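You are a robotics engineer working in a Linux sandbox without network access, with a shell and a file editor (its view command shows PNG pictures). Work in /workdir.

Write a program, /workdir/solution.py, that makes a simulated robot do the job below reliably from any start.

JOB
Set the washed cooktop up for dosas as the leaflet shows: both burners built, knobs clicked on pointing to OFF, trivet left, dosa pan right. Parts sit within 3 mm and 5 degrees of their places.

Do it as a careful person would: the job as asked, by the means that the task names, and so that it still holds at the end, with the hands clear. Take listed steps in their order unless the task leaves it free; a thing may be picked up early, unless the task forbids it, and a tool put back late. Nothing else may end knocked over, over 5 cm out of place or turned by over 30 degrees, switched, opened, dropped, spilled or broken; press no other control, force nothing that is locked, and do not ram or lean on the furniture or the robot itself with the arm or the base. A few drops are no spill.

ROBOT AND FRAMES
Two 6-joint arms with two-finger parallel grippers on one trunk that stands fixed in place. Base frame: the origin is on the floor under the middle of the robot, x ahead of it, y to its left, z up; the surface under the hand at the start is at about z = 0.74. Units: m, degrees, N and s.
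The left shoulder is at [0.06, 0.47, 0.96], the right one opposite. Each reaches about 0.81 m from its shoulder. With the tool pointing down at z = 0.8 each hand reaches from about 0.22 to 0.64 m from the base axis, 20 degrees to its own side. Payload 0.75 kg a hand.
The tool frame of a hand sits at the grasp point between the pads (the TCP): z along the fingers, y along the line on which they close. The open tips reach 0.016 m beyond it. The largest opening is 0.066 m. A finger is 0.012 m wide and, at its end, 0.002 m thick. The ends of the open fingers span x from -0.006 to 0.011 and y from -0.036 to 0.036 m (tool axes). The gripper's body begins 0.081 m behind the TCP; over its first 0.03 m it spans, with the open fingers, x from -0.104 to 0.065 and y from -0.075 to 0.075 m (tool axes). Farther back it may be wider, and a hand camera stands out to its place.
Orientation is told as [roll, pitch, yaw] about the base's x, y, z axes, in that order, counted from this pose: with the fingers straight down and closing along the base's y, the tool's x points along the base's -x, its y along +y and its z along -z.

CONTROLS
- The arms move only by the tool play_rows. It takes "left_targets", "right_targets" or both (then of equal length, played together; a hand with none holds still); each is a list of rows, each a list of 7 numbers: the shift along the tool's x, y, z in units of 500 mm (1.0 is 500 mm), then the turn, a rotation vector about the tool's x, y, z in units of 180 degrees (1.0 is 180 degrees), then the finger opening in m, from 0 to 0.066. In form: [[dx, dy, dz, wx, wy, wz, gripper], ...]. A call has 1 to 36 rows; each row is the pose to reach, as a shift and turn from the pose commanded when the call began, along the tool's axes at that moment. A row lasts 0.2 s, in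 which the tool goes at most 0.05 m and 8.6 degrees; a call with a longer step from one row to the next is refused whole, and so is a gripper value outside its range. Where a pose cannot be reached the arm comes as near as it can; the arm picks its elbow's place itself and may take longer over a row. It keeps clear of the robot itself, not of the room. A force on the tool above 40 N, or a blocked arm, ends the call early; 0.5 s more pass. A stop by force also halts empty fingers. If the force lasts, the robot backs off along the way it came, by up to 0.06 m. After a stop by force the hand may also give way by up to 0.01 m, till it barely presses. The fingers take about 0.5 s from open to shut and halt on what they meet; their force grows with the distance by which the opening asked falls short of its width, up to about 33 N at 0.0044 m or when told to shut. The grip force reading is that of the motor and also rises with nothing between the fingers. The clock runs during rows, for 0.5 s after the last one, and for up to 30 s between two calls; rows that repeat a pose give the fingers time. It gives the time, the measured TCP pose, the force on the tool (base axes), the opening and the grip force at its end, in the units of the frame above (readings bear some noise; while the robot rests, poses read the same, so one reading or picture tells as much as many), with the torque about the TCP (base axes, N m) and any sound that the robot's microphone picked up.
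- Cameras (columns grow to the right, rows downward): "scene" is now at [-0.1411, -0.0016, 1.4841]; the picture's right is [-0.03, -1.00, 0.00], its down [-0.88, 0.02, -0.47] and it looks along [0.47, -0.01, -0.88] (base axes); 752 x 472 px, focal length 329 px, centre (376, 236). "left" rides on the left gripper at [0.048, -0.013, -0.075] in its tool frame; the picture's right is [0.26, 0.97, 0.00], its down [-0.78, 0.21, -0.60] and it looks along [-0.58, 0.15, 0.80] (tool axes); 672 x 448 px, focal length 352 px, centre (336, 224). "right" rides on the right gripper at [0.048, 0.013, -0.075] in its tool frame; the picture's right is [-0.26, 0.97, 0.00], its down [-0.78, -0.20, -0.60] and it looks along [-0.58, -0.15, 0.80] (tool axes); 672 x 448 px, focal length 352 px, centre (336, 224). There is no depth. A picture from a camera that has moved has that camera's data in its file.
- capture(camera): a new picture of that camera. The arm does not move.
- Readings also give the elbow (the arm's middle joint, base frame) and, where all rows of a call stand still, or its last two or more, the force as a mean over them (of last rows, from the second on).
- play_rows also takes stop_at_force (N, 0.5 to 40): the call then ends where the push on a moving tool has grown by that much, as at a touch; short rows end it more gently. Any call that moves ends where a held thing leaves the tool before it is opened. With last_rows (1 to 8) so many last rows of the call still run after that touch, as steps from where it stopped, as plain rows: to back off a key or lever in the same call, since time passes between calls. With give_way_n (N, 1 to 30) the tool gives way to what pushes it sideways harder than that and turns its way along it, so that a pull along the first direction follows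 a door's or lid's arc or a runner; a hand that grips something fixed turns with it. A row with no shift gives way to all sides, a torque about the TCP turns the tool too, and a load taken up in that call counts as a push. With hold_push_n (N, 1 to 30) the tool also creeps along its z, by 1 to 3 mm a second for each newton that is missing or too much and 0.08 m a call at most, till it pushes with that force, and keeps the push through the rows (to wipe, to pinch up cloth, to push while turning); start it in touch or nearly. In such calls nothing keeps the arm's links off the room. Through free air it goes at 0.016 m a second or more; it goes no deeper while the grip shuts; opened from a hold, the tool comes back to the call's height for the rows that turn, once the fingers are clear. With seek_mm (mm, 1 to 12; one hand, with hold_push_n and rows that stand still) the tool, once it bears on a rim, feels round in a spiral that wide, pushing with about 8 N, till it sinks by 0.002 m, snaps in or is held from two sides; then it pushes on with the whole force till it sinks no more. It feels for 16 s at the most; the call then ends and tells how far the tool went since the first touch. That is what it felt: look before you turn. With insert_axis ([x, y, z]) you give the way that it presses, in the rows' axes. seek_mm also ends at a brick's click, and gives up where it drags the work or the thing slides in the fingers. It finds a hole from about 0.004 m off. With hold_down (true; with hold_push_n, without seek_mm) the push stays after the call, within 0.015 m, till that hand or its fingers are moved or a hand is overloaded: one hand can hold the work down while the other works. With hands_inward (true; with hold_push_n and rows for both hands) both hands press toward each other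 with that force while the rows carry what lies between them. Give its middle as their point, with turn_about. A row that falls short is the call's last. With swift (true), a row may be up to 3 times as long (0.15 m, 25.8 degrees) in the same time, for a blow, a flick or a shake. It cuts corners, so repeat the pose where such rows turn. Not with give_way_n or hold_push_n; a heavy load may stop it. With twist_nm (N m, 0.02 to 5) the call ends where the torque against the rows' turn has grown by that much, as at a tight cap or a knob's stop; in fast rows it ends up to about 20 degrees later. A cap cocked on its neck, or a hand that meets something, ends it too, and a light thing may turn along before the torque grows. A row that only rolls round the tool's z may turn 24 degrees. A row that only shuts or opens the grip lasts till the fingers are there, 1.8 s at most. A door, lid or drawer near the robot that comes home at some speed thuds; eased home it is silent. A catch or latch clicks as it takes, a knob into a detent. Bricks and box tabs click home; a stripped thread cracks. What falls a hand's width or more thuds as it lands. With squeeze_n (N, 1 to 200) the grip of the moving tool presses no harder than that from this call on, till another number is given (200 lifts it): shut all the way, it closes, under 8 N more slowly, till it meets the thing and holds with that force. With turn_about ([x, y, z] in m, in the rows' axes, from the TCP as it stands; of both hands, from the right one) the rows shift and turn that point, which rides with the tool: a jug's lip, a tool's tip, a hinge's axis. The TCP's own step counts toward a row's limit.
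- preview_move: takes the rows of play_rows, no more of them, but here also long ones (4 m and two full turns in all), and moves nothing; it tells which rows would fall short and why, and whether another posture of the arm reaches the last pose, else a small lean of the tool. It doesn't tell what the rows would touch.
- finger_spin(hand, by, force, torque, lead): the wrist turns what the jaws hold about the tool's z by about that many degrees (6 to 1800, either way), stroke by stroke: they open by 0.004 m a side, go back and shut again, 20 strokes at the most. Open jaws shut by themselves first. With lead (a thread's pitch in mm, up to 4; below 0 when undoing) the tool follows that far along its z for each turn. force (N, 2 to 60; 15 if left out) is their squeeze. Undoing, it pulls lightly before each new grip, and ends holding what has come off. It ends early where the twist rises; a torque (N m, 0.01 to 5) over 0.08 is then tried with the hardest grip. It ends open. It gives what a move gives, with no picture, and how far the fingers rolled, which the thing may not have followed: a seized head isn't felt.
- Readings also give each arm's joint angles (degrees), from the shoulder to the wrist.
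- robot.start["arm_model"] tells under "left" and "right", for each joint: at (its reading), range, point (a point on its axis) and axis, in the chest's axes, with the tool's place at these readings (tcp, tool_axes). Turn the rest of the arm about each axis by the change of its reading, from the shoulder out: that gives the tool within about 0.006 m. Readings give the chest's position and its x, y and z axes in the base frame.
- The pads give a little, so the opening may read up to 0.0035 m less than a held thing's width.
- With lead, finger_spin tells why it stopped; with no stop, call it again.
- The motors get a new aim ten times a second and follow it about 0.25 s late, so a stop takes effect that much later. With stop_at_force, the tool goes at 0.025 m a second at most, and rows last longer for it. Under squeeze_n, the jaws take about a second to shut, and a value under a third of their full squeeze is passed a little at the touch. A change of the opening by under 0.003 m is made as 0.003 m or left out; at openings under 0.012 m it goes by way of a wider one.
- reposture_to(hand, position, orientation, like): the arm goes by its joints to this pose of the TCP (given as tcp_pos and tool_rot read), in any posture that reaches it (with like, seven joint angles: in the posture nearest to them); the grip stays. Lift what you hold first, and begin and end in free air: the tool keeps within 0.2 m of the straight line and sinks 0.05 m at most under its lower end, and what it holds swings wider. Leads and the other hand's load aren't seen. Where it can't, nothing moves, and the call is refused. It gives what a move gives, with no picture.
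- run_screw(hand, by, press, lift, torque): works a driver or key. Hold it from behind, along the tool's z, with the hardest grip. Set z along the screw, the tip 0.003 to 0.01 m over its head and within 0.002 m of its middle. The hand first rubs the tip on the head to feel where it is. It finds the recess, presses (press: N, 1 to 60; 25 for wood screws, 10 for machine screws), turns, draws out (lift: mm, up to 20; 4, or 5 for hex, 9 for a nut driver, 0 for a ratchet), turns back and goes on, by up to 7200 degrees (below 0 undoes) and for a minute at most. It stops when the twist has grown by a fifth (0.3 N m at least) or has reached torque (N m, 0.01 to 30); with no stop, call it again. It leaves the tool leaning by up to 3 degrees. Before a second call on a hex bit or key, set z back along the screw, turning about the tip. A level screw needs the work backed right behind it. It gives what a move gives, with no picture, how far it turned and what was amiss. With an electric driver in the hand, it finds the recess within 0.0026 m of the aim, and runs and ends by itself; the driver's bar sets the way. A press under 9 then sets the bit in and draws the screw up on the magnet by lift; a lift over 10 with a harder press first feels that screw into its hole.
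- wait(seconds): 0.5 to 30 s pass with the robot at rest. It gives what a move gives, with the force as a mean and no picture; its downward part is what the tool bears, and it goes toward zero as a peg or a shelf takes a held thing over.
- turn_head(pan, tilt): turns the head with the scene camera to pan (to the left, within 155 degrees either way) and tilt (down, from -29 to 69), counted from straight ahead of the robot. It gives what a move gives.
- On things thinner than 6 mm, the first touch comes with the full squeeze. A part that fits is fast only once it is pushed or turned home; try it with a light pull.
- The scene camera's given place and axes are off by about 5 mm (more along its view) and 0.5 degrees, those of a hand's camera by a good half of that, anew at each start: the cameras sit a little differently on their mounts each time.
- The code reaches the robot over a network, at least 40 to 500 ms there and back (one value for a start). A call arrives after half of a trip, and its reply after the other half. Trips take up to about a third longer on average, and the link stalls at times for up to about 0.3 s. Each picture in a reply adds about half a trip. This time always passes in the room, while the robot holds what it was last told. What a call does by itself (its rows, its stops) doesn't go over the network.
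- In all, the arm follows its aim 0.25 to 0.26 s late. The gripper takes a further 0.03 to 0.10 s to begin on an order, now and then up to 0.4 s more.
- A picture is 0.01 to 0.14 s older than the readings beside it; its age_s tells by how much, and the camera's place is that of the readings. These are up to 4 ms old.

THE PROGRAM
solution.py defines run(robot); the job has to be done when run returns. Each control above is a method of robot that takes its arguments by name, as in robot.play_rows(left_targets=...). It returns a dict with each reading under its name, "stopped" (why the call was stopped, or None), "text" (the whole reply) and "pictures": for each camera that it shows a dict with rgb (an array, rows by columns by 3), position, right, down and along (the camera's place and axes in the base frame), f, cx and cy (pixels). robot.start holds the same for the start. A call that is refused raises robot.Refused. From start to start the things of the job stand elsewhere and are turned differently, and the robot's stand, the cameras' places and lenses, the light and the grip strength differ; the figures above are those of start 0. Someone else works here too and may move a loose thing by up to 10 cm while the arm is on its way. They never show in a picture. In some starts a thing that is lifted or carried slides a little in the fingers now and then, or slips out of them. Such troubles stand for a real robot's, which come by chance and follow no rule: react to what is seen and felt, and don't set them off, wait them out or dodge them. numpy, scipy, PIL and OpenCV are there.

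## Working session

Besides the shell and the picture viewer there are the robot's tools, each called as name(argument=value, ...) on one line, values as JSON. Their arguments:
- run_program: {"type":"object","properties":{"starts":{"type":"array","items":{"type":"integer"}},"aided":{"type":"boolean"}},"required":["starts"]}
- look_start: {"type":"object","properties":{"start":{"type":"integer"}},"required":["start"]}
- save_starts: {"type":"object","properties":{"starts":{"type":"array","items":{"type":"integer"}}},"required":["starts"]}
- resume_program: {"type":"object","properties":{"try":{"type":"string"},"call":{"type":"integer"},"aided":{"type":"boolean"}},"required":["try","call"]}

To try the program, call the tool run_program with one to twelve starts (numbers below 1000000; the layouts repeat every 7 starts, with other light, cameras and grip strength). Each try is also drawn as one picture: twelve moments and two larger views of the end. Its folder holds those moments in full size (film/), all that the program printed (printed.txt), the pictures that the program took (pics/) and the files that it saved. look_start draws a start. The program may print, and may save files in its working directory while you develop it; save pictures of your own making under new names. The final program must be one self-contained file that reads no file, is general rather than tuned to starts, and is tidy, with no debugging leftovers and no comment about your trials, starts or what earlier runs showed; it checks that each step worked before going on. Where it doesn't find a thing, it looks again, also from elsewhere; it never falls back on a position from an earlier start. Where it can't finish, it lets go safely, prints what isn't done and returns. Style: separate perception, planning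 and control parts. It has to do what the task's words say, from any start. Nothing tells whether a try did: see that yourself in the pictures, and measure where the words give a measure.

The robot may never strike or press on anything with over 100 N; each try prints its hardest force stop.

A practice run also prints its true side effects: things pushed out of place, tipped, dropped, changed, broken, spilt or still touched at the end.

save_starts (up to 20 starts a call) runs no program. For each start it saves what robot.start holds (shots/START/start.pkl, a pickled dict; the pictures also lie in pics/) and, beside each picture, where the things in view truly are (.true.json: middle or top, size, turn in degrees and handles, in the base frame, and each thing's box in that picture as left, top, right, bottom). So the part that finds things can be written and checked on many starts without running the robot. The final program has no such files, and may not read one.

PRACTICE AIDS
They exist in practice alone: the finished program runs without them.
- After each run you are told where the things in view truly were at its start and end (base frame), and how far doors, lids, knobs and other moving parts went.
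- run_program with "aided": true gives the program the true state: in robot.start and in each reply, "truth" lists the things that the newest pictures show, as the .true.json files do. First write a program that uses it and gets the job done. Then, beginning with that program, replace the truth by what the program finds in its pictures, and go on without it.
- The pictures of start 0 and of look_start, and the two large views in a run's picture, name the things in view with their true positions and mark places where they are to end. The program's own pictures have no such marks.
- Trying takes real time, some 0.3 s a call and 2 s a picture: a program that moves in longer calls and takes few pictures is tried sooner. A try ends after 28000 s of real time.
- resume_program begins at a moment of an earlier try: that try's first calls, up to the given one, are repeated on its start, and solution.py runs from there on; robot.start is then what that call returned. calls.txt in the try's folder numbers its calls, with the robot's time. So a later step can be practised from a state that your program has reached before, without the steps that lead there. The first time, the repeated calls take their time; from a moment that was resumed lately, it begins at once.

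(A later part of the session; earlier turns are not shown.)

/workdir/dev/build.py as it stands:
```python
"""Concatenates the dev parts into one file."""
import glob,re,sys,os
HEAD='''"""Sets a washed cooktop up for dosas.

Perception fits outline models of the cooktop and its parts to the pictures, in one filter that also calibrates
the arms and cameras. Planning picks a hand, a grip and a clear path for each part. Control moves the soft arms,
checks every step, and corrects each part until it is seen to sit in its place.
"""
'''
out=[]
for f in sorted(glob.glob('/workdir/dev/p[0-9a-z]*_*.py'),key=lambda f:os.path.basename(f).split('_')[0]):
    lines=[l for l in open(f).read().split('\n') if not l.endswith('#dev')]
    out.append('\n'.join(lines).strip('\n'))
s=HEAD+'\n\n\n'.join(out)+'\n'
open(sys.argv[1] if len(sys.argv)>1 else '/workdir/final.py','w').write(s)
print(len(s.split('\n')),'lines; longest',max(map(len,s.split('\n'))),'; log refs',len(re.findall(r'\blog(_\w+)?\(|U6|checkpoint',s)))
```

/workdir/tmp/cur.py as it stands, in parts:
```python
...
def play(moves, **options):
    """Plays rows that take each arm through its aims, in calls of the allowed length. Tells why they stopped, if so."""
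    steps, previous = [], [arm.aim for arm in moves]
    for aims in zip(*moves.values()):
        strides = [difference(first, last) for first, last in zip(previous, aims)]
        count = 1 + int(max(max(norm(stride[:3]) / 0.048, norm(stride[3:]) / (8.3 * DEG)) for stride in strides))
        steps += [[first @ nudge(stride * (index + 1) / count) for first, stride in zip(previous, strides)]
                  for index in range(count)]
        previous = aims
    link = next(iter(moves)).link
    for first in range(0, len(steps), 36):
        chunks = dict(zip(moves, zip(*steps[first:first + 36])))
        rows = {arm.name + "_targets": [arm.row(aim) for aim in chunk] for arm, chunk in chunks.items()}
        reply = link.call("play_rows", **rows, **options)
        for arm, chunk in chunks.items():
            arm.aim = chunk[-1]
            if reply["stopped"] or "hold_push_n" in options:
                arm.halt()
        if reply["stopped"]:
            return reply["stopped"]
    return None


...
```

```bash
cd /workdir; cmp solution.py versions/v6.py && echo "solution.py is v6"; grep -n "\.match(" dev/p*.py; cat dev/pc_pan.py
```

```text
solution.py is v6
dev/p6_search.py:24:        fits.append(world.match(view, world.cooktop))
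dev/pa_looks.py:81:        pictures.sort(key=lambda picture: -world.match(world.view(picture, hand, arm.gap), world.cooktop).merit)
dev/pc_pan.py:27:        as_expected = self.world.match(view, pan)
dev/pc_pan.py:29:        if self.world.match(view, pan) < as_expected + 0.06:
dev/pc_pan.py:37:        log("seek", fit.merit, fit.support, self.world.match(view, pan), difference(pan.pose, view.eye @ fit.pose) / U6)  #dev
dev/pc_pan.py:38:        if fit.support > 0.6 and fit.merit > self.world.match(view, pan) + 0.15:
from pb_hands import *  #dev

# ======================================================================================
# Control 4: moving the pan.
# ======================================================================================

PAN_SHARES = {"left": 8.9, "right": 6.1}  # N, of its weight
PAN_PLAY = spread((6, 6, 3), (3, 2, 4))  # in the fingers
LANDING_DRIFT = np.array([2 * MM, 0, 0])  # it comes to rest this much farther away than it seems to hover


def borne_pose(holds):
    """Where the pan is by the arms that hold it: their grips fix a line in it, their turns the roll about that."""
    inner, outer = (np.array([apply(tool, FINGERTIP) for tool in tools])
                    for tools in (holds.values(), [arm.tool for arm in holds]))
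    axes = Rotation.from_matrix([(arm.tool @ inverse(hold))[:3, :3] for arm, hold in holds.items()]).mean().as_matrix()
    axes = turn(np.cross(unit(axes @ (inner[1] - inner[0])), unit(outer[1] - outer[0]))) @ axes
    return pose(outer.mean(0) - axes @ inner.mean(0), axes)


class PanHandler(Handler):
    def expect_pan(self, pan, where, shift_mm=6, turn_deg=3):
        self.world.put(pan, where, spread(shift_mm, turn_deg))

    def spot_pan(self, view, pan):
        """Its outline half fits at several poses close together, so the best of those is taken."""
        as_expected = self.world.match(view, pan)
        self.world.loosen(pan, PAN_PLAY)
        if self.world.match(view, pan) < as_expected + 0.06:
            self.world.loosen(pan, -PAN_PLAY)
        return self.world.observe(view, pan)

    def seek_pan(self, pan):
        """Looks from the head whether the standing pan has swung about the pinched ear."""
        view = self.glance()
        fit = swung(view, pan.shape, pan.pose, apply(EAR_PINCH.holding, FINGERTIP))
        log("seek", fit.merit, fit.support, self.world.match(view, pan), difference(pan.pose, view.eye @ fit.pose) / U6)  #dev
        if fit.support > 0.6 and fit.merit > self.world.match(view, pan) + 0.15:
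            self.expect_pan(pan, view.eye @ fit.pose, 5, 3)
        log_truth(self, pan, "sought")  #dev

    def look_round(self, arm, pan):
        """Looks at the standing pan with the free hand, from where its outline shows well."""
        for tool in viewpoints(arm.hand, Relief(self.world), pan.pose[:3, 3], 0.36, 55, -150)[:20:7]:
            self.take_route(arm, tool)
            if self.spot_pan(self.get_bearings(arm), pan):
                log_truth(self, pan, "vantage")  #dev
                return
        raise Setback("the pan is not where it should stand")

    def choose_ear(self, pan, yaw):
        """Both ears look alike: counts the one that lies nearer to this yaw as the pan's x."""
        if abs(wrap(yaw_of(pan.pose) - yaw)) > 90:
            self.world.put(pan, pan.pose @ flat_pose(0, 0, 0, 180), leeway(pan.shape, (1, 1, 1), 0.5, 1))

    def drag(self, arm, pan, grip, path):
        """Leads the pan over the table by its rim. Where it is seen to lag, the hand aims farther."""
        self.approach(arm, pan, grip)
        self.reach_in(arm, pan.pose @ grip.holding)
        arm.set_opening(0, rows=4, squeeze_n=FULL_SQUEEZE)
        log("rim gap", arm.gap / MM)  #dev
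        self.check_hold(arm, grip)
        hold, goal = inverse(pan.pose) @ arm.tool, path[-1]
        path = [pan.pose, *path[1:]]
        for _ in range(3):
            arm.follow([leg_through(arm.hand, [arm.tool] + [step @ hold for step in path[1:]])], 1.5 * SLOW, free=False)
            self.check_hold(arm, grip)
            end = arm.tool @ inverse(hold)
            self.world.put(pan, laid_flat(end, pan.pose[2, 3]), leeway(pan.shape, (8, 8, 1), 0.5, 5))
            seen = self.spot(self.snap(arm), pan)
            log("wanted", goal[:3, 3] / MM, yaw_of(goal), "got", pan.pose[:3, 3] / MM, yaw_of(pan.pose), seen); log_truth(self, pan, "dragged")  #dev
            lag = (goal - pan.pose)[:3, 3] * [1, 1, 0]
            if not seen or norm(lag) < 7 * MM or not at_launch(self.world, goal):
                break
            path = sliding(end, shifted(path[-1], lag))
        arm.relax()
        self.world.loosen(pan, leeway(pan.shape, (3, 3, 0.1), 0.1, 3))
        arm.set_opening(grip.opening)
        arm.glide(backed(arm.tool, NEAR), CARRY)
        self.verify(pan)

    def fetch(self, arm, pan):
        """Drags the pan to the mouth of the lane."""
        for _ in range(6):
            self.choose_ear(pan, LAUNCH_YAW / 2)
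            log("pan at", pan.pose[:3, 3] / MM, yaw_of(pan.pose)); log_truth(self, pan, "fetch")  #dev
            if at_launch(self.world, pan.pose):
                return
            plan = plan_drag(self.world, pan)
            if plan is None:
                break
            self.drag(arm, pan, *plan)
        raise Setback("the pan can't be brought within reach of both hands")

    def lead_ear(self, arm, steps):
        for load, stage in groupby(steps, key=lambda step: step[0]):
            arm.load = load
            tools = [tool for _, tool in stage]
            arm.follow([leg_through(arm.hand, [arm.tool, *tools])], SLOW, free=False)
            log("reared", arm.gap / MM, (arm.tool - tools[-1])[:3, 3] / MM, difference(tools[-1], arm.tool)[3:] / DEG, self.link.readings[arm.name + "_contact_force"])  #dev
            self.check_pinches(arm)

    def pinch_ear(self, arm, pan, grip):
        self.approach(arm, pan, grip)
        arm.glide(pan.pose @ grip.taking[0], SLOW, free=False)
        log("at ear", difference(pan.pose @ grip.taking[0], arm.tool) / U6)  #dev
        arm.set_opening(0, rows=6, squeeze_n=FULL_SQUEEZE)
        log("ear gap", arm.gap / MM)  #dev
        self.check_pinches(arm)

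    def pinch_rim(self, arm, pan):
        """Pinches the rim of the pan that the other hand holds."""
        def stance(back):
            return backed(pan.pose @ RIM_GRIP.holding, back)

        arm.opening = OPEN
        if lean_of(pan.pose) > 30:
            self.look_round(arm, pan)
        self.take_route(arm, stance(FAR if lean_of(pan.pose) > 30 else NEAR))
        arm.opening = RIM_GRIP.opening
        arm.glide(stance(NEAR), SLOW)
        self.spot_pan(self.snap(arm), pan)
        log_truth(self, pan, "join")  #dev
        arm.glide(stance(0.025), SLOW)
        arm.settle(stance(0.025), FINGERTIP, tolerance=1.5 * MM)
        arm.glide(stance(0), SLOW, free=False)
        log("at rim", difference(stance(0), arm.tool) / U6)  #dev
        arm.set_opening(0, rows=4, squeeze_n=FULL_SQUEEZE)
        log("rim gap", arm.gap / MM)  #dev
        self.check_hold(arm, RIM_GRIP)

    def join(self, arm, pan):
        """Has the second hand pinch the standing pan, in up to three tries."""
        for tries_left in (2, 1, 0):
            try:
                return self.pinch_rim(arm, pan)
            except Setback:
                log("SETBACK in join", why())  #dev
                self.back_off(arm)
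                self.world.loosen(pan, spread(5, 3))
                if not tries_left:
                    raise

    def stand_up(self, pan):
        """Stands the pan in the lane, with both hands on it. If that fails, it is laid down again where it was."""
        left, right = self.arms
        self.pinch_ear(right, pan, WEDGED_PINCH)
        steps = plan_rearing(self.world, pan)
        try:
            self.lead_ear(right, steps[1:])
            self.expect_pan(pan, right.tool @ inverse(EAR_PINCH.holding), 7, 5)
            self.link.capture("scene"); log_truth(self, pan, "reared"); checkpoint(self)  #dev
            self.join(left, pan)
        except Setback:
            self.miss(pan)
            if right.gap > 2 * MM:
                self.lead_ear(right, steps[nearest([tool for _, tool in steps], right.tool)::-1])
            raise

    def check_pinches(self, *arms):
        if min(arm.gap for arm in arms) < 2 * MM:
            raise Setback("the pan is not between the fingers")

    def holds_on(self, pan):
        return {arm: inverse(pan.pose) @ arm.tool for arm in self.arms}

    def take_weight(self, pan, *shares):
        holds = self.holds_on(pan)
        for share in shares:
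            for arm in self.arms:
                arm.load = share * PAN_SHARES[arm.name]
            follow({arm: [np.array([arm.joints] * 2)] for arm in self.arms}, CREEP, free=False)
        self.expect_pan(pan, borne_pose(holds), 1, 0.7)
        log_truth(self, pan, "weight")  #dev

    def bearing_leg(self, arm, tools):
        """A stretched arm under load reads a large force when its elbow works against its shoulder, and the
        shoulder is too weak to lift. So it makes a short move up with the elbow, and down with the shoulder."""
        leg = leg_through(arm.hand, [arm.tool, *tools])
        if leg is not None and leg[0, ELBOW] < STRETCHED and np.ptp(leg[:, ELBOW]) < 7:
            sparing_elbow = with_joint_at_rest(arm.hand, leg, ELBOW)
            sinks = sparing_elbow[-1, SHOULDER] > leg[0, SHOULDER]
            return sparing_elbow if sinks else with_joint_at_rest(arm.hand, leg, SHOULDER)
        return leg

    def bear(self, pan, path, pace, free=True):
        """Moves the pan through these poses with both hands; after a stop it goes on from where it is."""
        holds, turned = self.holds_on(pan), norm(difference(pan.pose, path[-1])[3:]) / DEG
        for tries_left in range(4, -1, -1):
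            try:
                follow({arm: [self.bearing_leg(arm, [step @ hold for step in path])] for arm, hold in holds.items()},
                       pace, free=free)
                break
            except Setback:
                if not tries_left:
                    raise
                path = path[nearest(path, borne_pose(holds)):]
            finally:
                self.expect_pan(pan, borne_pose(holds), 1 + turned / 40, (1.5 + turned / 25, 0.7, 0.7))
                self.check_pinches(*self.arms)
        for arm, hold in holds.items(): log("  borne", arm.name, arm.gap / MM, (apply(arm.tool, FINGERTIP) - apply(path[-1] @ hold, FINGERTIP)) / MM, difference(path[-1] @ hold, arm.tool)[3:] / DEG, self.link.readings[arm.name + "_contact_force"], arm.joints.round(), arm.bias)  #dev
        self.watch(pan)

    def watch(self, pan):
        """Looks at the pan in the hands, through the left camera and from the head."""
        log_truth(self, pan, "by hands")  #dev
        self.spot_pan(self.snap(self.arms[0]), pan)
        log_truth(self, pan, "by left")  #dev
        if lean_of(pan.pose) < 30:
            self.world.observe(self.glance(), pan)
            log_truth(self, pan, "by scene")  #dev

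    def set_down(self, pan, goal):
        """Brings the pan true just over its goal and lowers it, until it is seen to sit there; then lets go."""
        def miss(height):
            found = difference(shifted(goal, height * UP), pan.pose)
            log("miss", height / MM, found / U6)  #dev
            return found

        goal = shifted(goal, -LANDING_DRIFT)
        for _ in range(3):
            for _ in range(5):
                self.bear(pan, [shifted(goal, 6 * MM * UP)], CREEP)
                off = miss(6 * MM)
                if norm(off[:2]) < 1.2 * MM and abs(off[2]) < 3 * MM and norm(off[3:]) < 1.5 * DEG:
                    break
            for depth in (1.5 * MM, 3 * MM, 4 * MM):
                self.bear(pan, [shifted(goal, -depth * UP)], CREEP, free=False)
                if miss(0)[2] < 1.5 * MM and lean_of(pan.pose) < 1:
                    break
            if norm(miss(0)[:2]) < 1.6 * MM:
                break
        for arm in self.arms:
            arm.bias = np.zeros(6)
        self.take_weight(pan, 0.5, 0)
        self.link.capture("scene"); log_truth(self, pan, "rest")  #dev
        for arm, grip in zip(self.arms, (RIM_GRIP, EAR_PINCH)):
            arm.opening = grip.opening
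        play({arm: [arm.aim] * 3 for arm in self.arms})
        self.world.put(pan, laid_flat(pan.pose, goal[2, 3]), leeway(pan.shape, (3, 3, 0.6), 0.6, 3))
        for arm in self.arms:
            arm.glide(backed(arm.tool, NEAR), SLOW)

    def lower(self, pan):
        """Lowers the pan onto whatever is under it, as far as the hands still have it."""
        holds = {arm: hold for arm, hold in self.holds_on(pan).items() if arm.opening == 0 and arm.gap > 2 * MM}
        drop = Relief(self.world, [pan]).above(apply(pan.pose, pan.shape.skin), 0).min()
        log("lower", drop / MM)  #dev
        with suppress(Setback):
            if holds and drop > 0:
                path = [shifted(pan.pose, -height * UP) for height in stepped(0, drop, 5)]
                follow({arm: [leg_through(arm.hand, [arm.tool] + [step @ hold for step in path])]
                        for arm, hold in holds.items()}, SLOW, free=False)

    def regrip(self, pan, stand, ear_hold):
        """Stands the pan down where it was lifted from, and takes its rim anew."""
        left, right = self.arms
        self.check_pinches(right)
        self.lower(pan)
        right.load, right.bias = -3.0, np.zeros(6)
        self.back_off(left)
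        left.glide(backed(left.tool, NEAR), SLOW)
        right.glide(stand @ ear_hold, SLOW, free=False)
        self.expect_pan(pan, right.tool @ inverse(ear_hold), 7, 5)
        self.seek_pan(pan)
        self.join(left, pan)

    def lift(self, pan, goal):
        """Lifts the standing pan out of the lane, and sees on the way that its rim doesn't slide in the fingers."""
        left, right = self.arms
        for tries_left in (3, 2, 1, 0):
            stand, holds, path = pan.pose, self.holds_on(pan), plan_lift(pan, goal)
            try:
                self.take_weight(pan, 0.35, 0.7, 1)
                for stage in (path[:3], path[3:]):
                    self.bear(pan, stage, 0.7 * SLOW)
                    self.seek_pan(pan)
                    log("slides", [norm(apply(self.holds_on(pan)[arm] - holds[arm], FINGERTIP)[:2]) / MM for arm in self.arms])  #dev
                    if norm(apply(self.holds_on(pan)[left] - holds[left], FINGERTIP)[:2]) > 15 * MM:
                        raise Setback("the pan slides in the fingers")
                return
            except Setback:
                log("SETBACK in lift", why())  #dev
                if not tries_left:
                    raise
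                self.regrip(pan, stand, holds[right])

    def move_pan(self, pan, goal):
        self.fetch(self.arms[1], pan)
        checkpoint(self)  #dev
        self.stand_up(pan)
        checkpoint(self)  #dev
        try:
            self.lift(pan, goal)
            self.bear(pan, plan_carry(pan, goal), 0.7 * SLOW)
            checkpoint(self)  #dev
            self.set_down(pan, goal)
        except Setback:
            self.lower(pan)
            self.miss(pan)
            raise

    def adjust_pan(self, pan, goal):
        """Takes the pan up from its support again, to correct it by what it was seen to be off from above."""
        left, right = self.arms
        self.choose_ear(pan, yaw_of(goal))
        correction = goal @ inverse(pan.pose)
        self.pinch_ear(right, pan, EAR_PINCH)
        self.pinch_rim(left, pan)
        self.world.loosen(pan, leeway(pan.shape, (2, 2, 0.5), 0.5, 1))
        self.watch(pan)
        goal = laid_flat(correction @ pan.pose, goal[2, 3])
        self.take_weight(pan, 0.5, 1)
        self.bear(pan, [shifted(pan.pose, 8 * MM * UP)], CREEP)
        self.set_down(pan, goal)
```

```bash
cd /workdir/dev; sed -i 's/self\.world\.match(view, pan)/self.world.match(view, pan).merit/g' pc_pan.py; grep -n "\.match(" p*.py | cut -c1-150; cd ..; python3 dev/build.py /workdir/solution.py; python3 -c "
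import importlib.util,sys
s=importlib.util.spec_from_file_location('solution','/workdir/solution.py'); m=importlib.util.module_from_spec(s); sys.modules['solution']=m; s.loader.exec_module(m); print('imports', m.run)"; cp solution.py versions/v7.py; diff versions/v6.py versions/v7.py
```

```text
p6_search.py:24:        fits.append(world.match(view, world.cooktop))
pa_looks.py:81:        pictures.sort(key=lambda picture: -world.match(world.view(picture, hand, arm.gap), world.cooktop).merit)
pc_pan.py:27:        as_expected = self.world.match(view, pan).merit
pc_pan.py:29:        if self.world.match(view, pan).merit < as_expected + 0.06:
pc_pan.py:37:        log("seek", fit.merit, fit.support, self.world.match(view, pan).merit, difference(pan.pose, view.eye @ fit.pose) / U6)  #dev
pc_pan.py:38:        if fit.support > 0.6 and fit.merit > self.world.match(view, pan).merit + 0.15:
2966 lines; longest 120 ; log refs 0
imports <function run at 0x7f9f72d379c0>
1021,1022c1021,1022
<         """How well the thing's outline fits the picture, without taking anything in."""
<         return locate(view.picture, thing.shape, *self.predict(view, thing)[:2], self.mask_for(view, thing)).merit
---
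>         """The best fit of the thing's outline to the picture, without taking anything in."""
>         return locate(view.picture, thing.shape, *self.predict(view, thing)[:2], self.mask_for(view, thing))
1051c1051
< # Perception 4: searching a picture for parts whose place isn't known.
---
> # Perception 4: searching a picture for things whose place isn't known.
1054c1054
< TABLE_X, TABLE_Y, TILE = (0.15, 0.95), (-0.8, 0.7), 0.1
---
> TABLE_X, TABLE_Y, TABLE_Z, TILE = (0.15, 0.95), (-0.8, 0.7), 0.74, 0.1
1064a1065,1076
> def discover_cooktop(world, view):
>     """Tries the cooktop all over the arms' reach, facing the robot, and takes the best fit if it is good."""
>     height, doubt = TABLE_Z + Cooktop.ABOVE_TABLE, spread((40, 40, 3), (0.05, 0.05, 3))
>     fits = []
>     for x, y, yaw in product((0.5, 0.6, 0.7), (-0.2, -0.1, 0, 0.1, 0.2), (-10, 0, 10)):
>         world.put(world.cooktop, flat_pose(x, y, height, yaw), doubt)
>         fits.append(world.match(view, world.cooktop))
>     world.put(world.cooktop, laid_flat(view.eye @ max(fits, key=lambda fit: fit.merit).pose, height), doubt)
>     if not world.observe(view, world.cooktop):
>         world.cooktop.pose = None
> 
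> 
2045,2048c2057,2059
<             view = self.world.view(self.link.capture("scene"), self.world.head)
<             self.world.put(self.world.cooktop, flat_pose(0.61, -0.03, 0.835), spread((40, 40, 3), (0.05, 0.05, 3)))
<             if self.world.observe(view, self.world.cooktop):
<                 return view
---
>             discover_cooktop(self.world, self.world.view(self.link.capture("scene"), self.world.head))
>             if self.world.cooktop.pose is not None:
>                 return
2063c2074
<         pictures.sort(key=lambda picture: -world.match(world.view(picture, hand, arm.gap), world.cooktop))
---
>         pictures.sort(key=lambda picture: -world.match(world.view(picture, hand, arm.gap), world.cooktop).merit)
2469c2480
<         as_expected = self.world.match(view, pan)
---
>         as_expected = self.world.match(view, pan).merit
2471c2482
<         if self.world.match(view, pan) < as_expected + 0.06:
---
>         if self.world.match(view, pan).merit < as_expected + 0.06:
2479c2490
<         if fit.support > 0.6 and fit.merit > self.world.match(view, pan) + 0.15:
---
>         if fit.support > 0.6 and fit.merit > self.world.match(view, pan).merit + 0.15:
```

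run_program(starts=[224,225,226,227,228,229,230,231,232,233,234,235])

```text
start 224: the program ran to its end; ended at 1178 s after 469 calls; force stops 0; side effects: none; picture: runs/109_start224/film.png
truly, at the start (base frame, m): burner cup middle [0.351, 0.064, 0.777], turned -77.0 degrees; washed drip tray middle [0.29, 0.222, 0.747], turned -92.0 degrees; brass burner crown middle [0.352, -0.121, 0.748], turned -120.0 degrees; washed pan support middle [0.586, 0.337, 0.755], turned -59.0 degrees; burner cup middle [0.34, -0.023, 0.776], turned -108.0 degrees; washed drip tray middle [0.32, -0.55, 0.747], turned -99.0 degrees; brass burner crown middle [0.257, -0.075, 0.748], turned -92.0 degrees; washed pan support middle [0.412, 0.473, 0.755], turned -39.0 degrees; washed trivet middle [0.291, -0.299, 0.745], turned -61.0 degrees; washed dosa pan middle [0.672, -0.513, 0.753], turned 2.0 degrees; cooktop knob middle [0.249, 0.061, 0.756], turned -30.0 degrees; cooktop knob middle [0.232, -0.158, 0.756], turned -165.0 degrees
truly, at the end (base frame, m): burner cup middle [0.585, 0.084, 0.8], turned -128.0 degrees; washed drip tray middle [0.585, 0.085, 0.83], turned 47.0 degrees; washed pan support middle [0.584, -0.186, 0.85], turned -45.0 degrees; washed drip tray middle [0.585, -0.185, 0.83], turned -31.0 degrees; brass burner crown middle [0.585, 0.084, 0.838], turned -28.0 degrees; washed pan support middle [0.586, 0.083, 0.85], turned 136.0 degrees; washed trivet middle [0.584, 0.085, 0.866], turned -90.0 degrees; washed dosa pan middle [0.584, -0.185, 0.879], turned -66.0 degrees; cooktop knob middle [0.419, 0.085, 0.853], turned -89.0 degrees; cooktop knob middle [0.419, -0.185, 0.853], turned -90.0 degrees
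The cooktop is set up for dosas.

start 225: the program ran to its end; ended at 1354 s after 527 calls; force stops 0; side effects: none; picture: runs/109_start225/film.png
truly, at the start (base frame, m): burner cup middle [0.344, 0.085, 0.776], turned -83.0 degrees; washed drip tray middle [0.288, 0.223, 0.747], turned -90.0 degrees; brass burner crown middle [0.353, -0.101, 0.748], turned -107.0 degrees; washed pan support middle [0.608, 0.325, 0.755], turned -50.0 degrees; burner cup middle [0.347, -0.003, 0.776], turned -85.0 degrees; washed drip tray middle [0.308, -0.495, 0.747], turned -98.0 degrees; brass burner crown middle [0.241, -0.068, 0.748], turned -107.0 degrees; washed pan support middle [0.329, 0.466, 0.755], turned -42.0 degrees; washed trivet middle [0.339, -0.311, 0.745], turned -91.0 degrees; washed dosa pan middle [0.62, -0.458, 0.753], turned -3.0 degrees; cooktop knob middle [0.235, 0.076, 0.756], turned -50.0 degrees; cooktop knob middle [0.351, -0.191, 0.756], turned -138.0 degrees
truly, at the end (base frame, m): burner cup middle [0.586, 0.085, 0.8], turned -114.0 degrees; washed drip tray middle [0.585, 0.084, 0.83], turned -68.0 degrees; washed pan support middle [0.585, -0.186, 0.85], turned -45.0 degrees; washed drip tray middle [0.586, -0.186, 0.83], turned 60.0 degrees; brass burner crown middle [0.586, 0.084, 0.838], turned 11.0 degrees; washed pan support middle [0.586, 0.084, 0.85], turned 135.0 degrees; washed trivet middle [0.585, 0.086, 0.866], turned -90.0 degrees; washed dosa pan middle [0.572, -0.113, 0.878], turned -89.0 degrees; cooktop knob middle [0.419, 0.085, 0.853], turned -90.0 degrees; cooktop knob middle [0.419, -0.185, 0.853], turned -89.0 degrees
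Stopped: no dosa pan is to be found
Not in place: right dosa pan

start 226: the program ran to its end; ended at 1078 s after 418 calls; force stops 0; side effects: none; picture: runs/109_start226/film.png
truly, at the start (base frame, m): burner cup middle [0.385, 0.119, 0.776], turned -100.0 degrees; washed drip tray middle [0.328, 0.26, 0.747], turned -88.0 degrees; brass burner crown middle [0.384, -0.092, 0.748], turned -91.0 degrees; washed pan support middle [0.646, 0.378, 0.755], turned -80.0 degrees; burner cup middle [0.39, 0.034, 0.776], turned -87.0 degrees; washed drip tray middle [0.327, -0.429, 0.747], turned -85.0 degrees; brass burner crown middle [0.261, -0.017, 0.748], turned -84.0 degrees; washed pan support middle [0.396, 0.511, 0.755], turned -36.0 degrees; washed trivet middle [0.314, -0.242, 0.745], turned -110.0 degrees; washed dosa pan middle [0.645, -0.43, 0.753], turned -12.0 degrees; cooktop knob middle [0.3, 0.107, 0.756], turned -21.0 degrees; cooktop knob middle [0.289, -0.121, 0.756], turned -160.0 degrees
truly, at the end (base frame, m): burner cup middle [0.636, 0.135, 0.8], turned -130.0 degrees; washed drip tray middle [0.634, 0.135, 0.83], turned 59.0 degrees; washed pan support middle [0.635, -0.134, 0.85], turned -135.0 degrees; washed drip tray middle [0.634, -0.135, 0.83], turned -54.0 degrees; brass burner crown middle [0.636, 0.135, 0.838], turned 25.0 degrees; washed pan support middle [0.635, 0.134, 0.85], turned 135.0 degrees; washed trivet middle [0.635, 0.136, 0.866], turned -90.0 degrees; washed dosa pan middle [0.636, -0.135, 0.879], turned -66.0 degrees; cooktop knob middle [0.469, 0.135, 0.853], turned -89.0 degrees; cooktop knob middle [0.469, -0.135, 0.853], turned -92.0 degrees
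The cooktop is set up for dosas.

start 227: the program ran to its end; ended at 1242 s after 459 calls; force stops 0; side effects: none; picture: runs/109_start227/film.png
truly, at the start (base frame, m): burner cup middle [0.321, 0.06, 0.776], turned -89.0 degrees; washed drip tray middle [0.28, 0.222, 0.747], turned -91.0 degrees; brass burner crown middle [0.354, -0.118, 0.748], turned -124.0 degrees; washed pan support middle [0.704, 0.391, 0.755], turned -58.0 degrees; burner cup middle [0.351, -0.016, 0.777], turned -91.0 degrees; washed drip tray middle [0.287, -0.525, 0.747], turned -97.0 degrees; brass burner crown middle [0.229, -0.074, 0.748], turned -80.0 degrees; washed pan support middle [0.37, 0.474, 0.755], turned -35.0 degrees; washed trivet middle [0.28, -0.293, 0.745], turned -90.0 degrees; washed dosa pan middle [0.615, -0.484, 0.753], turned -17.0 degrees; cooktop knob middle [0.237, 0.041, 0.756], turned -27.0 degrees; cooktop knob middle [0.232, -0.176, 0.756], turned -172.0 degrees
truly, at the end (base frame, m): burner cup middle [0.585, 0.085, 0.8], turned -109.0 degrees; washed drip tray middle [0.586, 0.084, 0.83], turned -71.0 degrees; washed pan support middle [0.585, -0.187, 0.85], turned -135.0 degrees; washed drip tray middle [0.585, -0.187, 0.83], turned 74.0 degrees; brass burner crown middle [0.586, 0.085, 0.838], turned 39.0 degrees; washed pan support middle [0.586, 0.084, 0.85], turned 135.0 degrees; washed trivet middle [0.585, 0.085, 0.866], turned -90.0 degrees; washed dosa pan middle [0.585, -0.184, 0.879], turned -66.0 degrees; cooktop knob middle [0.419, 0.085, 0.853], turned -90.0 degrees; cooktop knob middle [0.419, -0.185, 0.853], turned -90.0 degrees
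The cooktop is set up for dosas.

start 228: the program ran to its end; ended at 1182 s after 470 calls; force stops 0; side effects: none; picture: runs/109_start228/film.png
truly, at the start (base frame, m): burner cup middle [0.372, 0.129, 0.776], turned -101.0 degrees; washed drip tray middle [0.322, 0.268, 0.747], turned -90.0 degrees; brass burner crown middle [0.375, -0.067, 0.748], turned -125.0 degrees; washed pan support middle [0.702, 0.396, 0.755], turned -62.0 degrees; burner cup middle [0.375, 0.034, 0.776], turned -85.0 degrees; washed drip tray middle [0.336, -0.459, 0.747], turned -90.0 degrees; brass burner crown middle [0.288, -0.023, 0.748], turned -95.0 degrees; washed pan support middle [0.4, 0.527, 0.755], turned -42.0 degrees; washed trivet middle [0.293, -0.246, 0.745], turned -95.0 degrees; washed dosa pan middle [0.648, -0.463, 0.753], turned 7.0 degrees; cooktop knob middle [0.291, 0.063, 0.756], turned -36.0 degrees; cooktop knob middle [0.272, -0.107, 0.756], turned -175.0 degrees
truly, at the end (base frame, m): burner cup middle [0.635, 0.135, 0.8], turned -131.0 degrees; washed drip tray middle [0.635, 0.134, 0.83], turned 60.0 degrees; washed pan support middle [0.636, -0.134, 0.85], turned -135.0 degrees; washed drip tray middle [0.635, -0.135, 0.83], turned -31.0 degrees; brass burner crown middle [0.636, 0.134, 0.838], turned -45.0 degrees; washed pan support middle [0.635, 0.133, 0.85], turned 135.0 degrees; washed trivet middle [0.636, 0.135, 0.866], turned -90.0 degrees; washed dosa pan middle [0.634, -0.135, 0.879], turned -65.0 degrees; cooktop knob middle [0.469, 0.135, 0.853], turned -90.0 degrees; cooktop knob middle [0.469, -0.135, 0.853], turned -91.0 degrees
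The cooktop is set up for dosas.

start 229: the program ran to its end; ended at 1334 s after 442 calls; force stops 0; side effects: none; picture: runs/109_start229/film.png
truly, at the start (base frame, m): burner cup middle [0.348, 0.085, 0.776], turned -108.0 degrees; washed drip tray middle [0.288, 0.23, 0.747], turned -90.0 degrees; brass burner crown middle [0.341, -0.128, 0.748], turned -126.0 degrees; washed pan support middle [0.613, 0.321, 0.755], turned -93.0 degrees; burner cup middle [0.327, -0.003, 0.776], turned -108.0 degrees; washed drip tray middle [0.299, -0.509, 0.747], turned -105.0 degrees; brass burner crown middle [0.226, -0.068, 0.748], turned -88.0 degrees; washed pan support middle [0.345, 0.455, 0.755], turned -40.0 degrees; washed trivet middle [0.281, -0.291, 0.745], turned -87.0 degrees; washed dosa pan middle [0.624, -0.47, 0.753], turned -6.0 degrees; cooktop knob middle [0.219, 0.051, 0.756], turned -21.0 degrees; cooktop knob middle [0.247, -0.145, 0.756], turned 176.0 degrees
truly, at the end (base frame, m): burner cup middle [0.585, 0.085, 0.8], turned -148.0 degrees; washed drip tray middle [0.585, 0.086, 0.83], turned -60.0 degrees; washed pan support middle [0.585, -0.186, 0.85], turned -135.0 degrees; washed drip tray middle [0.585, -0.186, 0.83], turned -76.0 degrees; brass burner crown middle [0.586, 0.085, 0.838], turned -69.0 degrees; washed pan support middle [0.585, 0.084, 0.85], turned 135.0 degrees; washed trivet middle [0.586, 0.086, 0.866], turned -90.0 degrees; washed dosa pan middle [0.585, -0.185, 0.879], turned -66.0 degrees; cooktop knob middle [0.419, 0.085, 0.853], turned -89.0 degrees; cooktop knob middle [0.419, -0.185, 0.853], turned -91.0 degrees
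The cooktop is set up for dosas.

start 230: the program ran to its end; ended at 1306 s after 529 calls; force stops 0; side effects: none; picture: runs/109_start230/film.png
truly, at the start (base frame, m): burner cup middle [0.317, 0.074, 0.776], turned -100.0 degrees; washed drip tray middle [0.285, 0.223, 0.747], turned -89.0 degrees; brass burner crown middle [0.335, -0.155, 0.748], turned -97.0 degrees; washed pan support middle [0.674, 0.35, 0.755], turned -76.0 degrees; burner cup middle [0.337, -0.024, 0.776], turned -91.0 degrees; washed drip tray middle [0.31, -0.475, 0.747], turned -91.0 degrees; brass burner crown middle [0.25, -0.068, 0.748], turned -85.0 degrees; washed pan support middle [0.378, 0.457, 0.755], turned -51.0 degrees; washed trivet middle [0.244, -0.286, 0.745], turned -89.0 degrees; washed dosa pan middle [0.652, -0.515, 0.753], turned 23.0 degrees; cooktop knob middle [0.232, 0.055, 0.756], turned -71.0 degrees; cooktop knob middle [0.241, -0.171, 0.756], turned -179.0 degrees
truly, at the end (base frame, m): burner cup middle [0.585, 0.085, 0.8], turned -140.0 degrees; washed drip tray middle [0.585, 0.084, 0.83], turned -69.0 degrees; washed pan support middle [0.585, -0.185, 0.85], turned -135.0 degrees; washed drip tray middle [0.586, -0.185, 0.83], turned -64.0 degrees; brass burner crown middle [0.586, 0.085, 0.838], turned 5.0 degrees; washed pan support middle [0.585, 0.085, 0.85], turned 135.0 degrees; washed trivet middle [0.584, 0.086, 0.866], turned -90.0 degrees; washed dosa pan middle [0.586, -0.184, 0.879], turned -65.0 degrees; cooktop knob middle [0.419, 0.085, 0.853], turned -89.0 degrees; cooktop knob middle [0.419, -0.185, 0.853], turned -92.0 degrees
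The cooktop is set up for dosas.

start 231: the program ran to its end; ended at 1391 s after 453 calls; force stops 0; side effects: none; picture: runs/109_start231/film.png
truly, at the start (base frame, m): burner cup middle [0.351, 0.064, 0.777], turned -77.0 degrees; washed drip tray middle [0.29, 0.222, 0.747], turned -92.0 degrees; brass burner crown middle [0.352, -0.121, 0.748], turned -120.0 degrees; washed pan support middle [0.586, 0.337, 0.755], turned -59.0 degrees; burner cup middle [0.34, -0.023, 0.776], turned -108.0 degrees; washed drip tray middle [0.32, -0.55, 0.747], turned -99.0 degrees; brass burner crown middle [0.257, -0.075, 0.748], turned -92.0 degrees; washed pan support middle [0.412, 0.473, 0.755], turned -39.0 degrees; washed trivet middle [0.291, -0.299, 0.745], turned -61.0 degrees; washed dosa pan middle [0.672, -0.513, 0.753], turned 2.0 degrees; cooktop knob middle [0.249, 0.061, 0.756], turned -30.0 degrees; cooktop knob middle [0.232, -0.158, 0.756], turned -165.0 degrees
truly, at the end (base frame, m): burner cup middle [0.585, 0.084, 0.8], turned -127.0 degrees; washed drip tray middle [0.584, 0.086, 0.83], turned -141.0 degrees; washed pan support middle [0.585, -0.185, 0.85], turned -45.0 degrees; washed drip tray middle [0.585, -0.185, 0.83], turned 108.0 degrees; brass burner crown middle [0.585, 0.085, 0.838], turned -24.0 degrees; washed pan support middle [0.584, 0.084, 0.85], turned 135.0 degrees; washed trivet middle [0.585, 0.085, 0.866], turned -90.0 degrees; washed dosa pan middle [0.585, -0.187, 0.879], turned -66.0 degrees; cooktop knob middle [0.419, 0.085, 0.853], turned -90.0 degrees; cooktop knob middle [0.419, -0.185, 0.853], turned -90.0 degrees
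The cooktop is set up for dosas.

start 232: the program ran to its end; ended at 1363 s after 563 calls; force stops 0; side effects: none; picture: runs/109_start232/film.png
truly, at the start (base frame, m): burner cup middle [0.344, 0.085, 0.776], turned -83.0 degrees; washed drip tray middle [0.289, 0.223, 0.747], turned -90.0 degrees; brass burner crown middle [0.353, -0.101, 0.748], turned -107.0 degrees; washed pan support middle [0.608, 0.325, 0.755], turned -50.0 degrees; burner cup middle [0.347, -0.003, 0.776], turned -85.0 degrees; washed drip tray middle [0.308, -0.495, 0.747], turned -98.0 degrees; brass burner crown middle [0.241, -0.068, 0.748], turned -107.0 degrees; washed pan support middle [0.329, 0.466, 0.755], turned -42.0 degrees; washed trivet middle [0.339, -0.311, 0.745], turned -91.0 degrees; washed dosa pan middle [0.62, -0.458, 0.753], turned -3.0 degrees; cooktop knob middle [0.235, 0.076, 0.756], turned -50.0 degrees; cooktop knob middle [0.351, -0.191, 0.756], turned -138.0 degrees
truly, at the end (base frame, m): burner cup middle [0.585, 0.085, 0.8], turned -125.0 degrees; washed drip tray middle [0.586, 0.085, 0.83], turned -69.0 degrees; washed pan support middle [0.584, -0.185, 0.85], turned 45.0 degrees; washed drip tray middle [0.584, -0.186, 0.83], turned 61.0 degrees; brass burner crown middle [0.586, 0.085, 0.838], turned 12.0 degrees; washed pan support middle [0.586, 0.085, 0.85], turned 135.0 degrees; washed trivet middle [0.585, 0.086, 0.866], turned -90.0 degrees; washed dosa pan middle [0.583, -0.186, 0.879], turned -64.0 degrees; cooktop knob middle [0.419, 0.085, 0.853], turned -89.0 degrees; cooktop knob middle [0.419, -0.185, 0.853], turned -89.0 degrees
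The cooktop is set up for dosas.

start 233: the program ran to its end; ended at 1148 s after 449 calls; force stops 0; side effects: none; picture: runs/109_start233/film.png
truly, at the start (base frame, m): burner cup middle [0.385, 0.119, 0.776], turned -100.0 degrees; washed drip tray middle [0.328, 0.26, 0.747], turned -88.0 degrees; brass burner crown middle [0.384, -0.092, 0.748], turned -91.0 degrees; washed pan support middle [0.646, 0.378, 0.755], turned -80.0 degrees; burner cup middle [0.39, 0.034, 0.776], turned -87.0 degrees; washed drip tray middle [0.327, -0.429, 0.747], turned -85.0 degrees; brass burner crown middle [0.261, -0.017, 0.748], turned -84.0 degrees; washed pan support middle [0.396, 0.511, 0.755], turned -36.0 degrees; washed trivet middle [0.314, -0.242, 0.745], turned -110.0 degrees; washed dosa pan middle [0.645, -0.43, 0.753], turned -12.0 degrees; cooktop knob middle [0.3, 0.107, 0.756], turned -21.0 degrees; cooktop knob middle [0.289, -0.121, 0.756], turned -160.0 degrees
truly, at the end (base frame, m): burner cup middle [0.635, 0.135, 0.8], turned -130.0 degrees; washed drip tray middle [0.636, 0.135, 0.83], turned 61.0 degrees; washed pan support middle [0.636, -0.134, 0.85], turned -135.0 degrees; washed drip tray middle [0.635, -0.135, 0.83], turned -55.0 degrees; brass burner crown middle [0.636, 0.135, 0.838], turned 55.0 degrees; washed pan support middle [0.635, 0.134, 0.85], turned 135.0 degrees; washed trivet middle [0.636, 0.135, 0.866], turned -90.0 degrees; washed dosa pan middle [0.634, -0.134, 0.879], turned -66.0 degrees; cooktop knob middle [0.469, 0.135, 0.853], turned -89.0 degrees; cooktop knob middle [0.469, -0.135, 0.853], turned -91.0 degrees
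The cooktop is set up for dosas.

start 234: the program ran to its end; ended at 1304 s after 464 calls; force stops 0; side effects: none; picture: runs/109_start234/film.png
truly, at the start (base frame, m): burner cup middle [0.32, 0.06, 0.776], turned -89.0 degrees; washed drip tray middle [0.28, 0.222, 0.747], turned -91.0 degrees; brass burner crown middle [0.354, -0.118, 0.748], turned -124.0 degrees; washed pan support middle [0.704, 0.391, 0.755], turned -58.0 degrees; burner cup middle [0.351, -0.016, 0.777], turned -91.0 degrees; washed drip tray middle [0.287, -0.525, 0.747], turned -97.0 degrees; brass burner crown middle [0.229, -0.074, 0.748], turned -80.0 degrees; washed pan support middle [0.37, 0.474, 0.755], turned -35.0 degrees; washed trivet middle [0.28, -0.293, 0.745], turned -90.0 degrees; washed dosa pan middle [0.615, -0.484, 0.753], turned -16.0 degrees; cooktop knob middle [0.237, 0.041, 0.756], turned -27.0 degrees; cooktop knob middle [0.232, -0.176, 0.756], turned -172.0 degrees
truly, at the end (base frame, m): burner cup middle [0.585, 0.085, 0.8], turned -109.0 degrees; washed drip tray middle [0.586, 0.086, 0.83], turned -63.0 degrees; washed pan support middle [0.584, -0.185, 0.85], turned -135.0 degrees; washed drip tray middle [0.586, -0.184, 0.83], turned -66.0 degrees; brass burner crown middle [0.585, 0.086, 0.838], turned 38.0 degrees; washed pan support middle [0.585, 0.085, 0.85], turned 135.0 degrees; washed trivet middle [0.586, 0.085, 0.866], turned -90.0 degrees; washed dosa pan middle [0.587, -0.185, 0.879], turned -66.0 degrees; cooktop knob middle [0.419, 0.085, 0.853], turned -90.0 degrees; cooktop knob middle [0.419, -0.185, 0.853], turned -90.0 degrees
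The cooktop is set up for dosas.

start 235: the program ran to its end; ended at 1365 s after 509 calls; force stops 0; side effects: none; picture: runs/109_start235/film.png
truly, at the start (base frame, m): burner cup middle [0.372, 0.129, 0.776], turned -101.0 degrees; washed drip tray middle [0.322, 0.268, 0.747], turned -90.0 degrees; brass burner crown middle [0.375, -0.067, 0.748], turned -125.0 degrees; washed pan support middle [0.702, 0.396, 0.755], turned -62.0 degrees; burner cup middle [0.375, 0.034, 0.776], turned -85.0 degrees; washed drip tray middle [0.336, -0.459, 0.747], turned -90.0 degrees; brass burner crown middle [0.288, -0.023, 0.748], turned -95.0 degrees; washed pan support middle [0.4, 0.527, 0.755], turned -42.0 degrees; washed trivet middle [0.293, -0.246, 0.745], turned -95.0 degrees; washed dosa pan middle [0.648, -0.463, 0.753], turned 7.0 degrees; cooktop knob middle [0.291, 0.063, 0.756], turned -36.0 degrees; cooktop knob middle [0.272, -0.107, 0.756], turned -175.0 degrees
truly, at the end (base frame, m): burner cup middle [0.635, 0.135, 0.8], turned -131.0 degrees; washed drip tray middle [0.634, 0.134, 0.83], turned 60.0 degrees; washed pan support middle [0.636, -0.134, 0.85], turned -135.0 degrees; washed drip tray middle [0.636, -0.134, 0.83], turned -22.0 degrees; brass burner crown middle [0.636, 0.135, 0.838], turned -45.0 degrees; washed pan support middle [0.635, 0.134, 0.85], turned 135.0 degrees; washed trivet middle [0.636, 0.135, 0.866], turned -89.0 degrees; washed dosa pan middle [0.634, -0.135, 0.879], turned -65.0 degrees; cooktop knob middle [0.469, 0.135, 0.853], turned -89.0 degrees; cooktop knob middle [0.469, -0.135, 0.853], turned -91.0 degrees
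The cooktop is set up for dosas.
```

```bash
cd /workdir; awk '$2>1080' runs/109_start225/calls.txt | awk '{printf "%s:%s:%s  ", $1,$2,$4} END{print ""}' | sed 's/play_rows/P/g; s/capture/c/g' | fold -w 220; ls runs/109_start225/pics | grep png | tail -62 | tr '\n' ' '
```

```text
438:1083.8:P  439:1086.0:P  440:1086.0:c  441:1094.3:P  442:1095.7:P  443:1095.7:c  444:1100.9:P  445:1101.0:c  446:1107.4:P  447:1107.4:c  448:1111.3:P  449:1111.3:c  450:1115.6:P  451:1119.3:P  452:1119.4:c  453:1123.5
:P  454:1126.3:P  455:1126.3:c  456:1129.4:P  457:1132.2:P  458:1132.3:c  459:1139.2:P  460:1139.2:c  461:1145.6:P  462:1151.5:P  463:1151.6:c  464:1158.2:P  465:1162.8:P  466:1162.8:c  467:1167.8:P  468:1172.7:P  469:11
72.7:c  470:1178.0:P  471:1183.3:P  472:1183.4:c  473:1189.5:P  474:1194.8:P  475:1194.9:c  476:1200.9:P  477:1200.9:c  478:1204.5:P  479:1207.7:P  480:1207.7:c  481:1211.5:P  482:1216.7:P  483:1216.7:c  484:1224.8:P  48
5:1227.1:P  486:1227.1:c  487:1235.3:P  488:1236.6:P  489:1236.7:c  490:1241.8:P  491:1241.9:c  492:1248.6:P  493:1248.6:c  494:1252.8:P  495:1252.8:c  496:1257.1:P  497:1260.9:P  498:1260.9:c  499:1265.1:P  500:1267.9:P
  501:1267.9:c  502:1271.1:P  503:1273.8:P  504:1273.9:c  505:1280.9:P  506:1280.9:c  507:1287.3:P  508:1293.3:P  509:1293.3:c  510:1300.0:P  511:1304.6:P  512:1304.6:c  513:1309.6:P  514:1314.3:P  515:1314.4:c  516:1319
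.8:P  517:1325.2:P  518:1325.3:c  519:1331.7:P  520:1337.2:P  521:1337.3:c  522:1343.3:P  523:1343.4:c  524:1346.9:P  525:1350.0:P  526:1350.1:c  527:1353.9:P  
381_left.png 387_left.png 389_left.png 391_left.png 403_left.png 407_right.png 409_right.png 413_right.png 418_right.png 420_right.png 422_right.png 428_right.png 430_right.png 435_right.png 437_right.png 439_right.png 450_left.png 453_left.png 461_left.png 462_scene.png 464_left.png 465_scene.png 468_left.png 469_scene.png 471_left.png 472_scene.png 474_left.png 475_scene.png 483_right.png 486_right.png 489_right.png 491_scene.png 493_right.png 495_right.png 498_left.png 501_right.png 504_left.png 506_left.png 509_right.png 513_left.png 516_right.png 519_left.png 522_right.png 524_right.png 527_left.png 530_right.png 534_right.png 537_right.png 539_scene.png 541_right.png 543_right.png 546_left.png 549_right.png 552_left.png 554_left.png 557_right.png 560_left.png 564_right.png 567_left.png 570_right.png 572_right.png 575_left.png 
```

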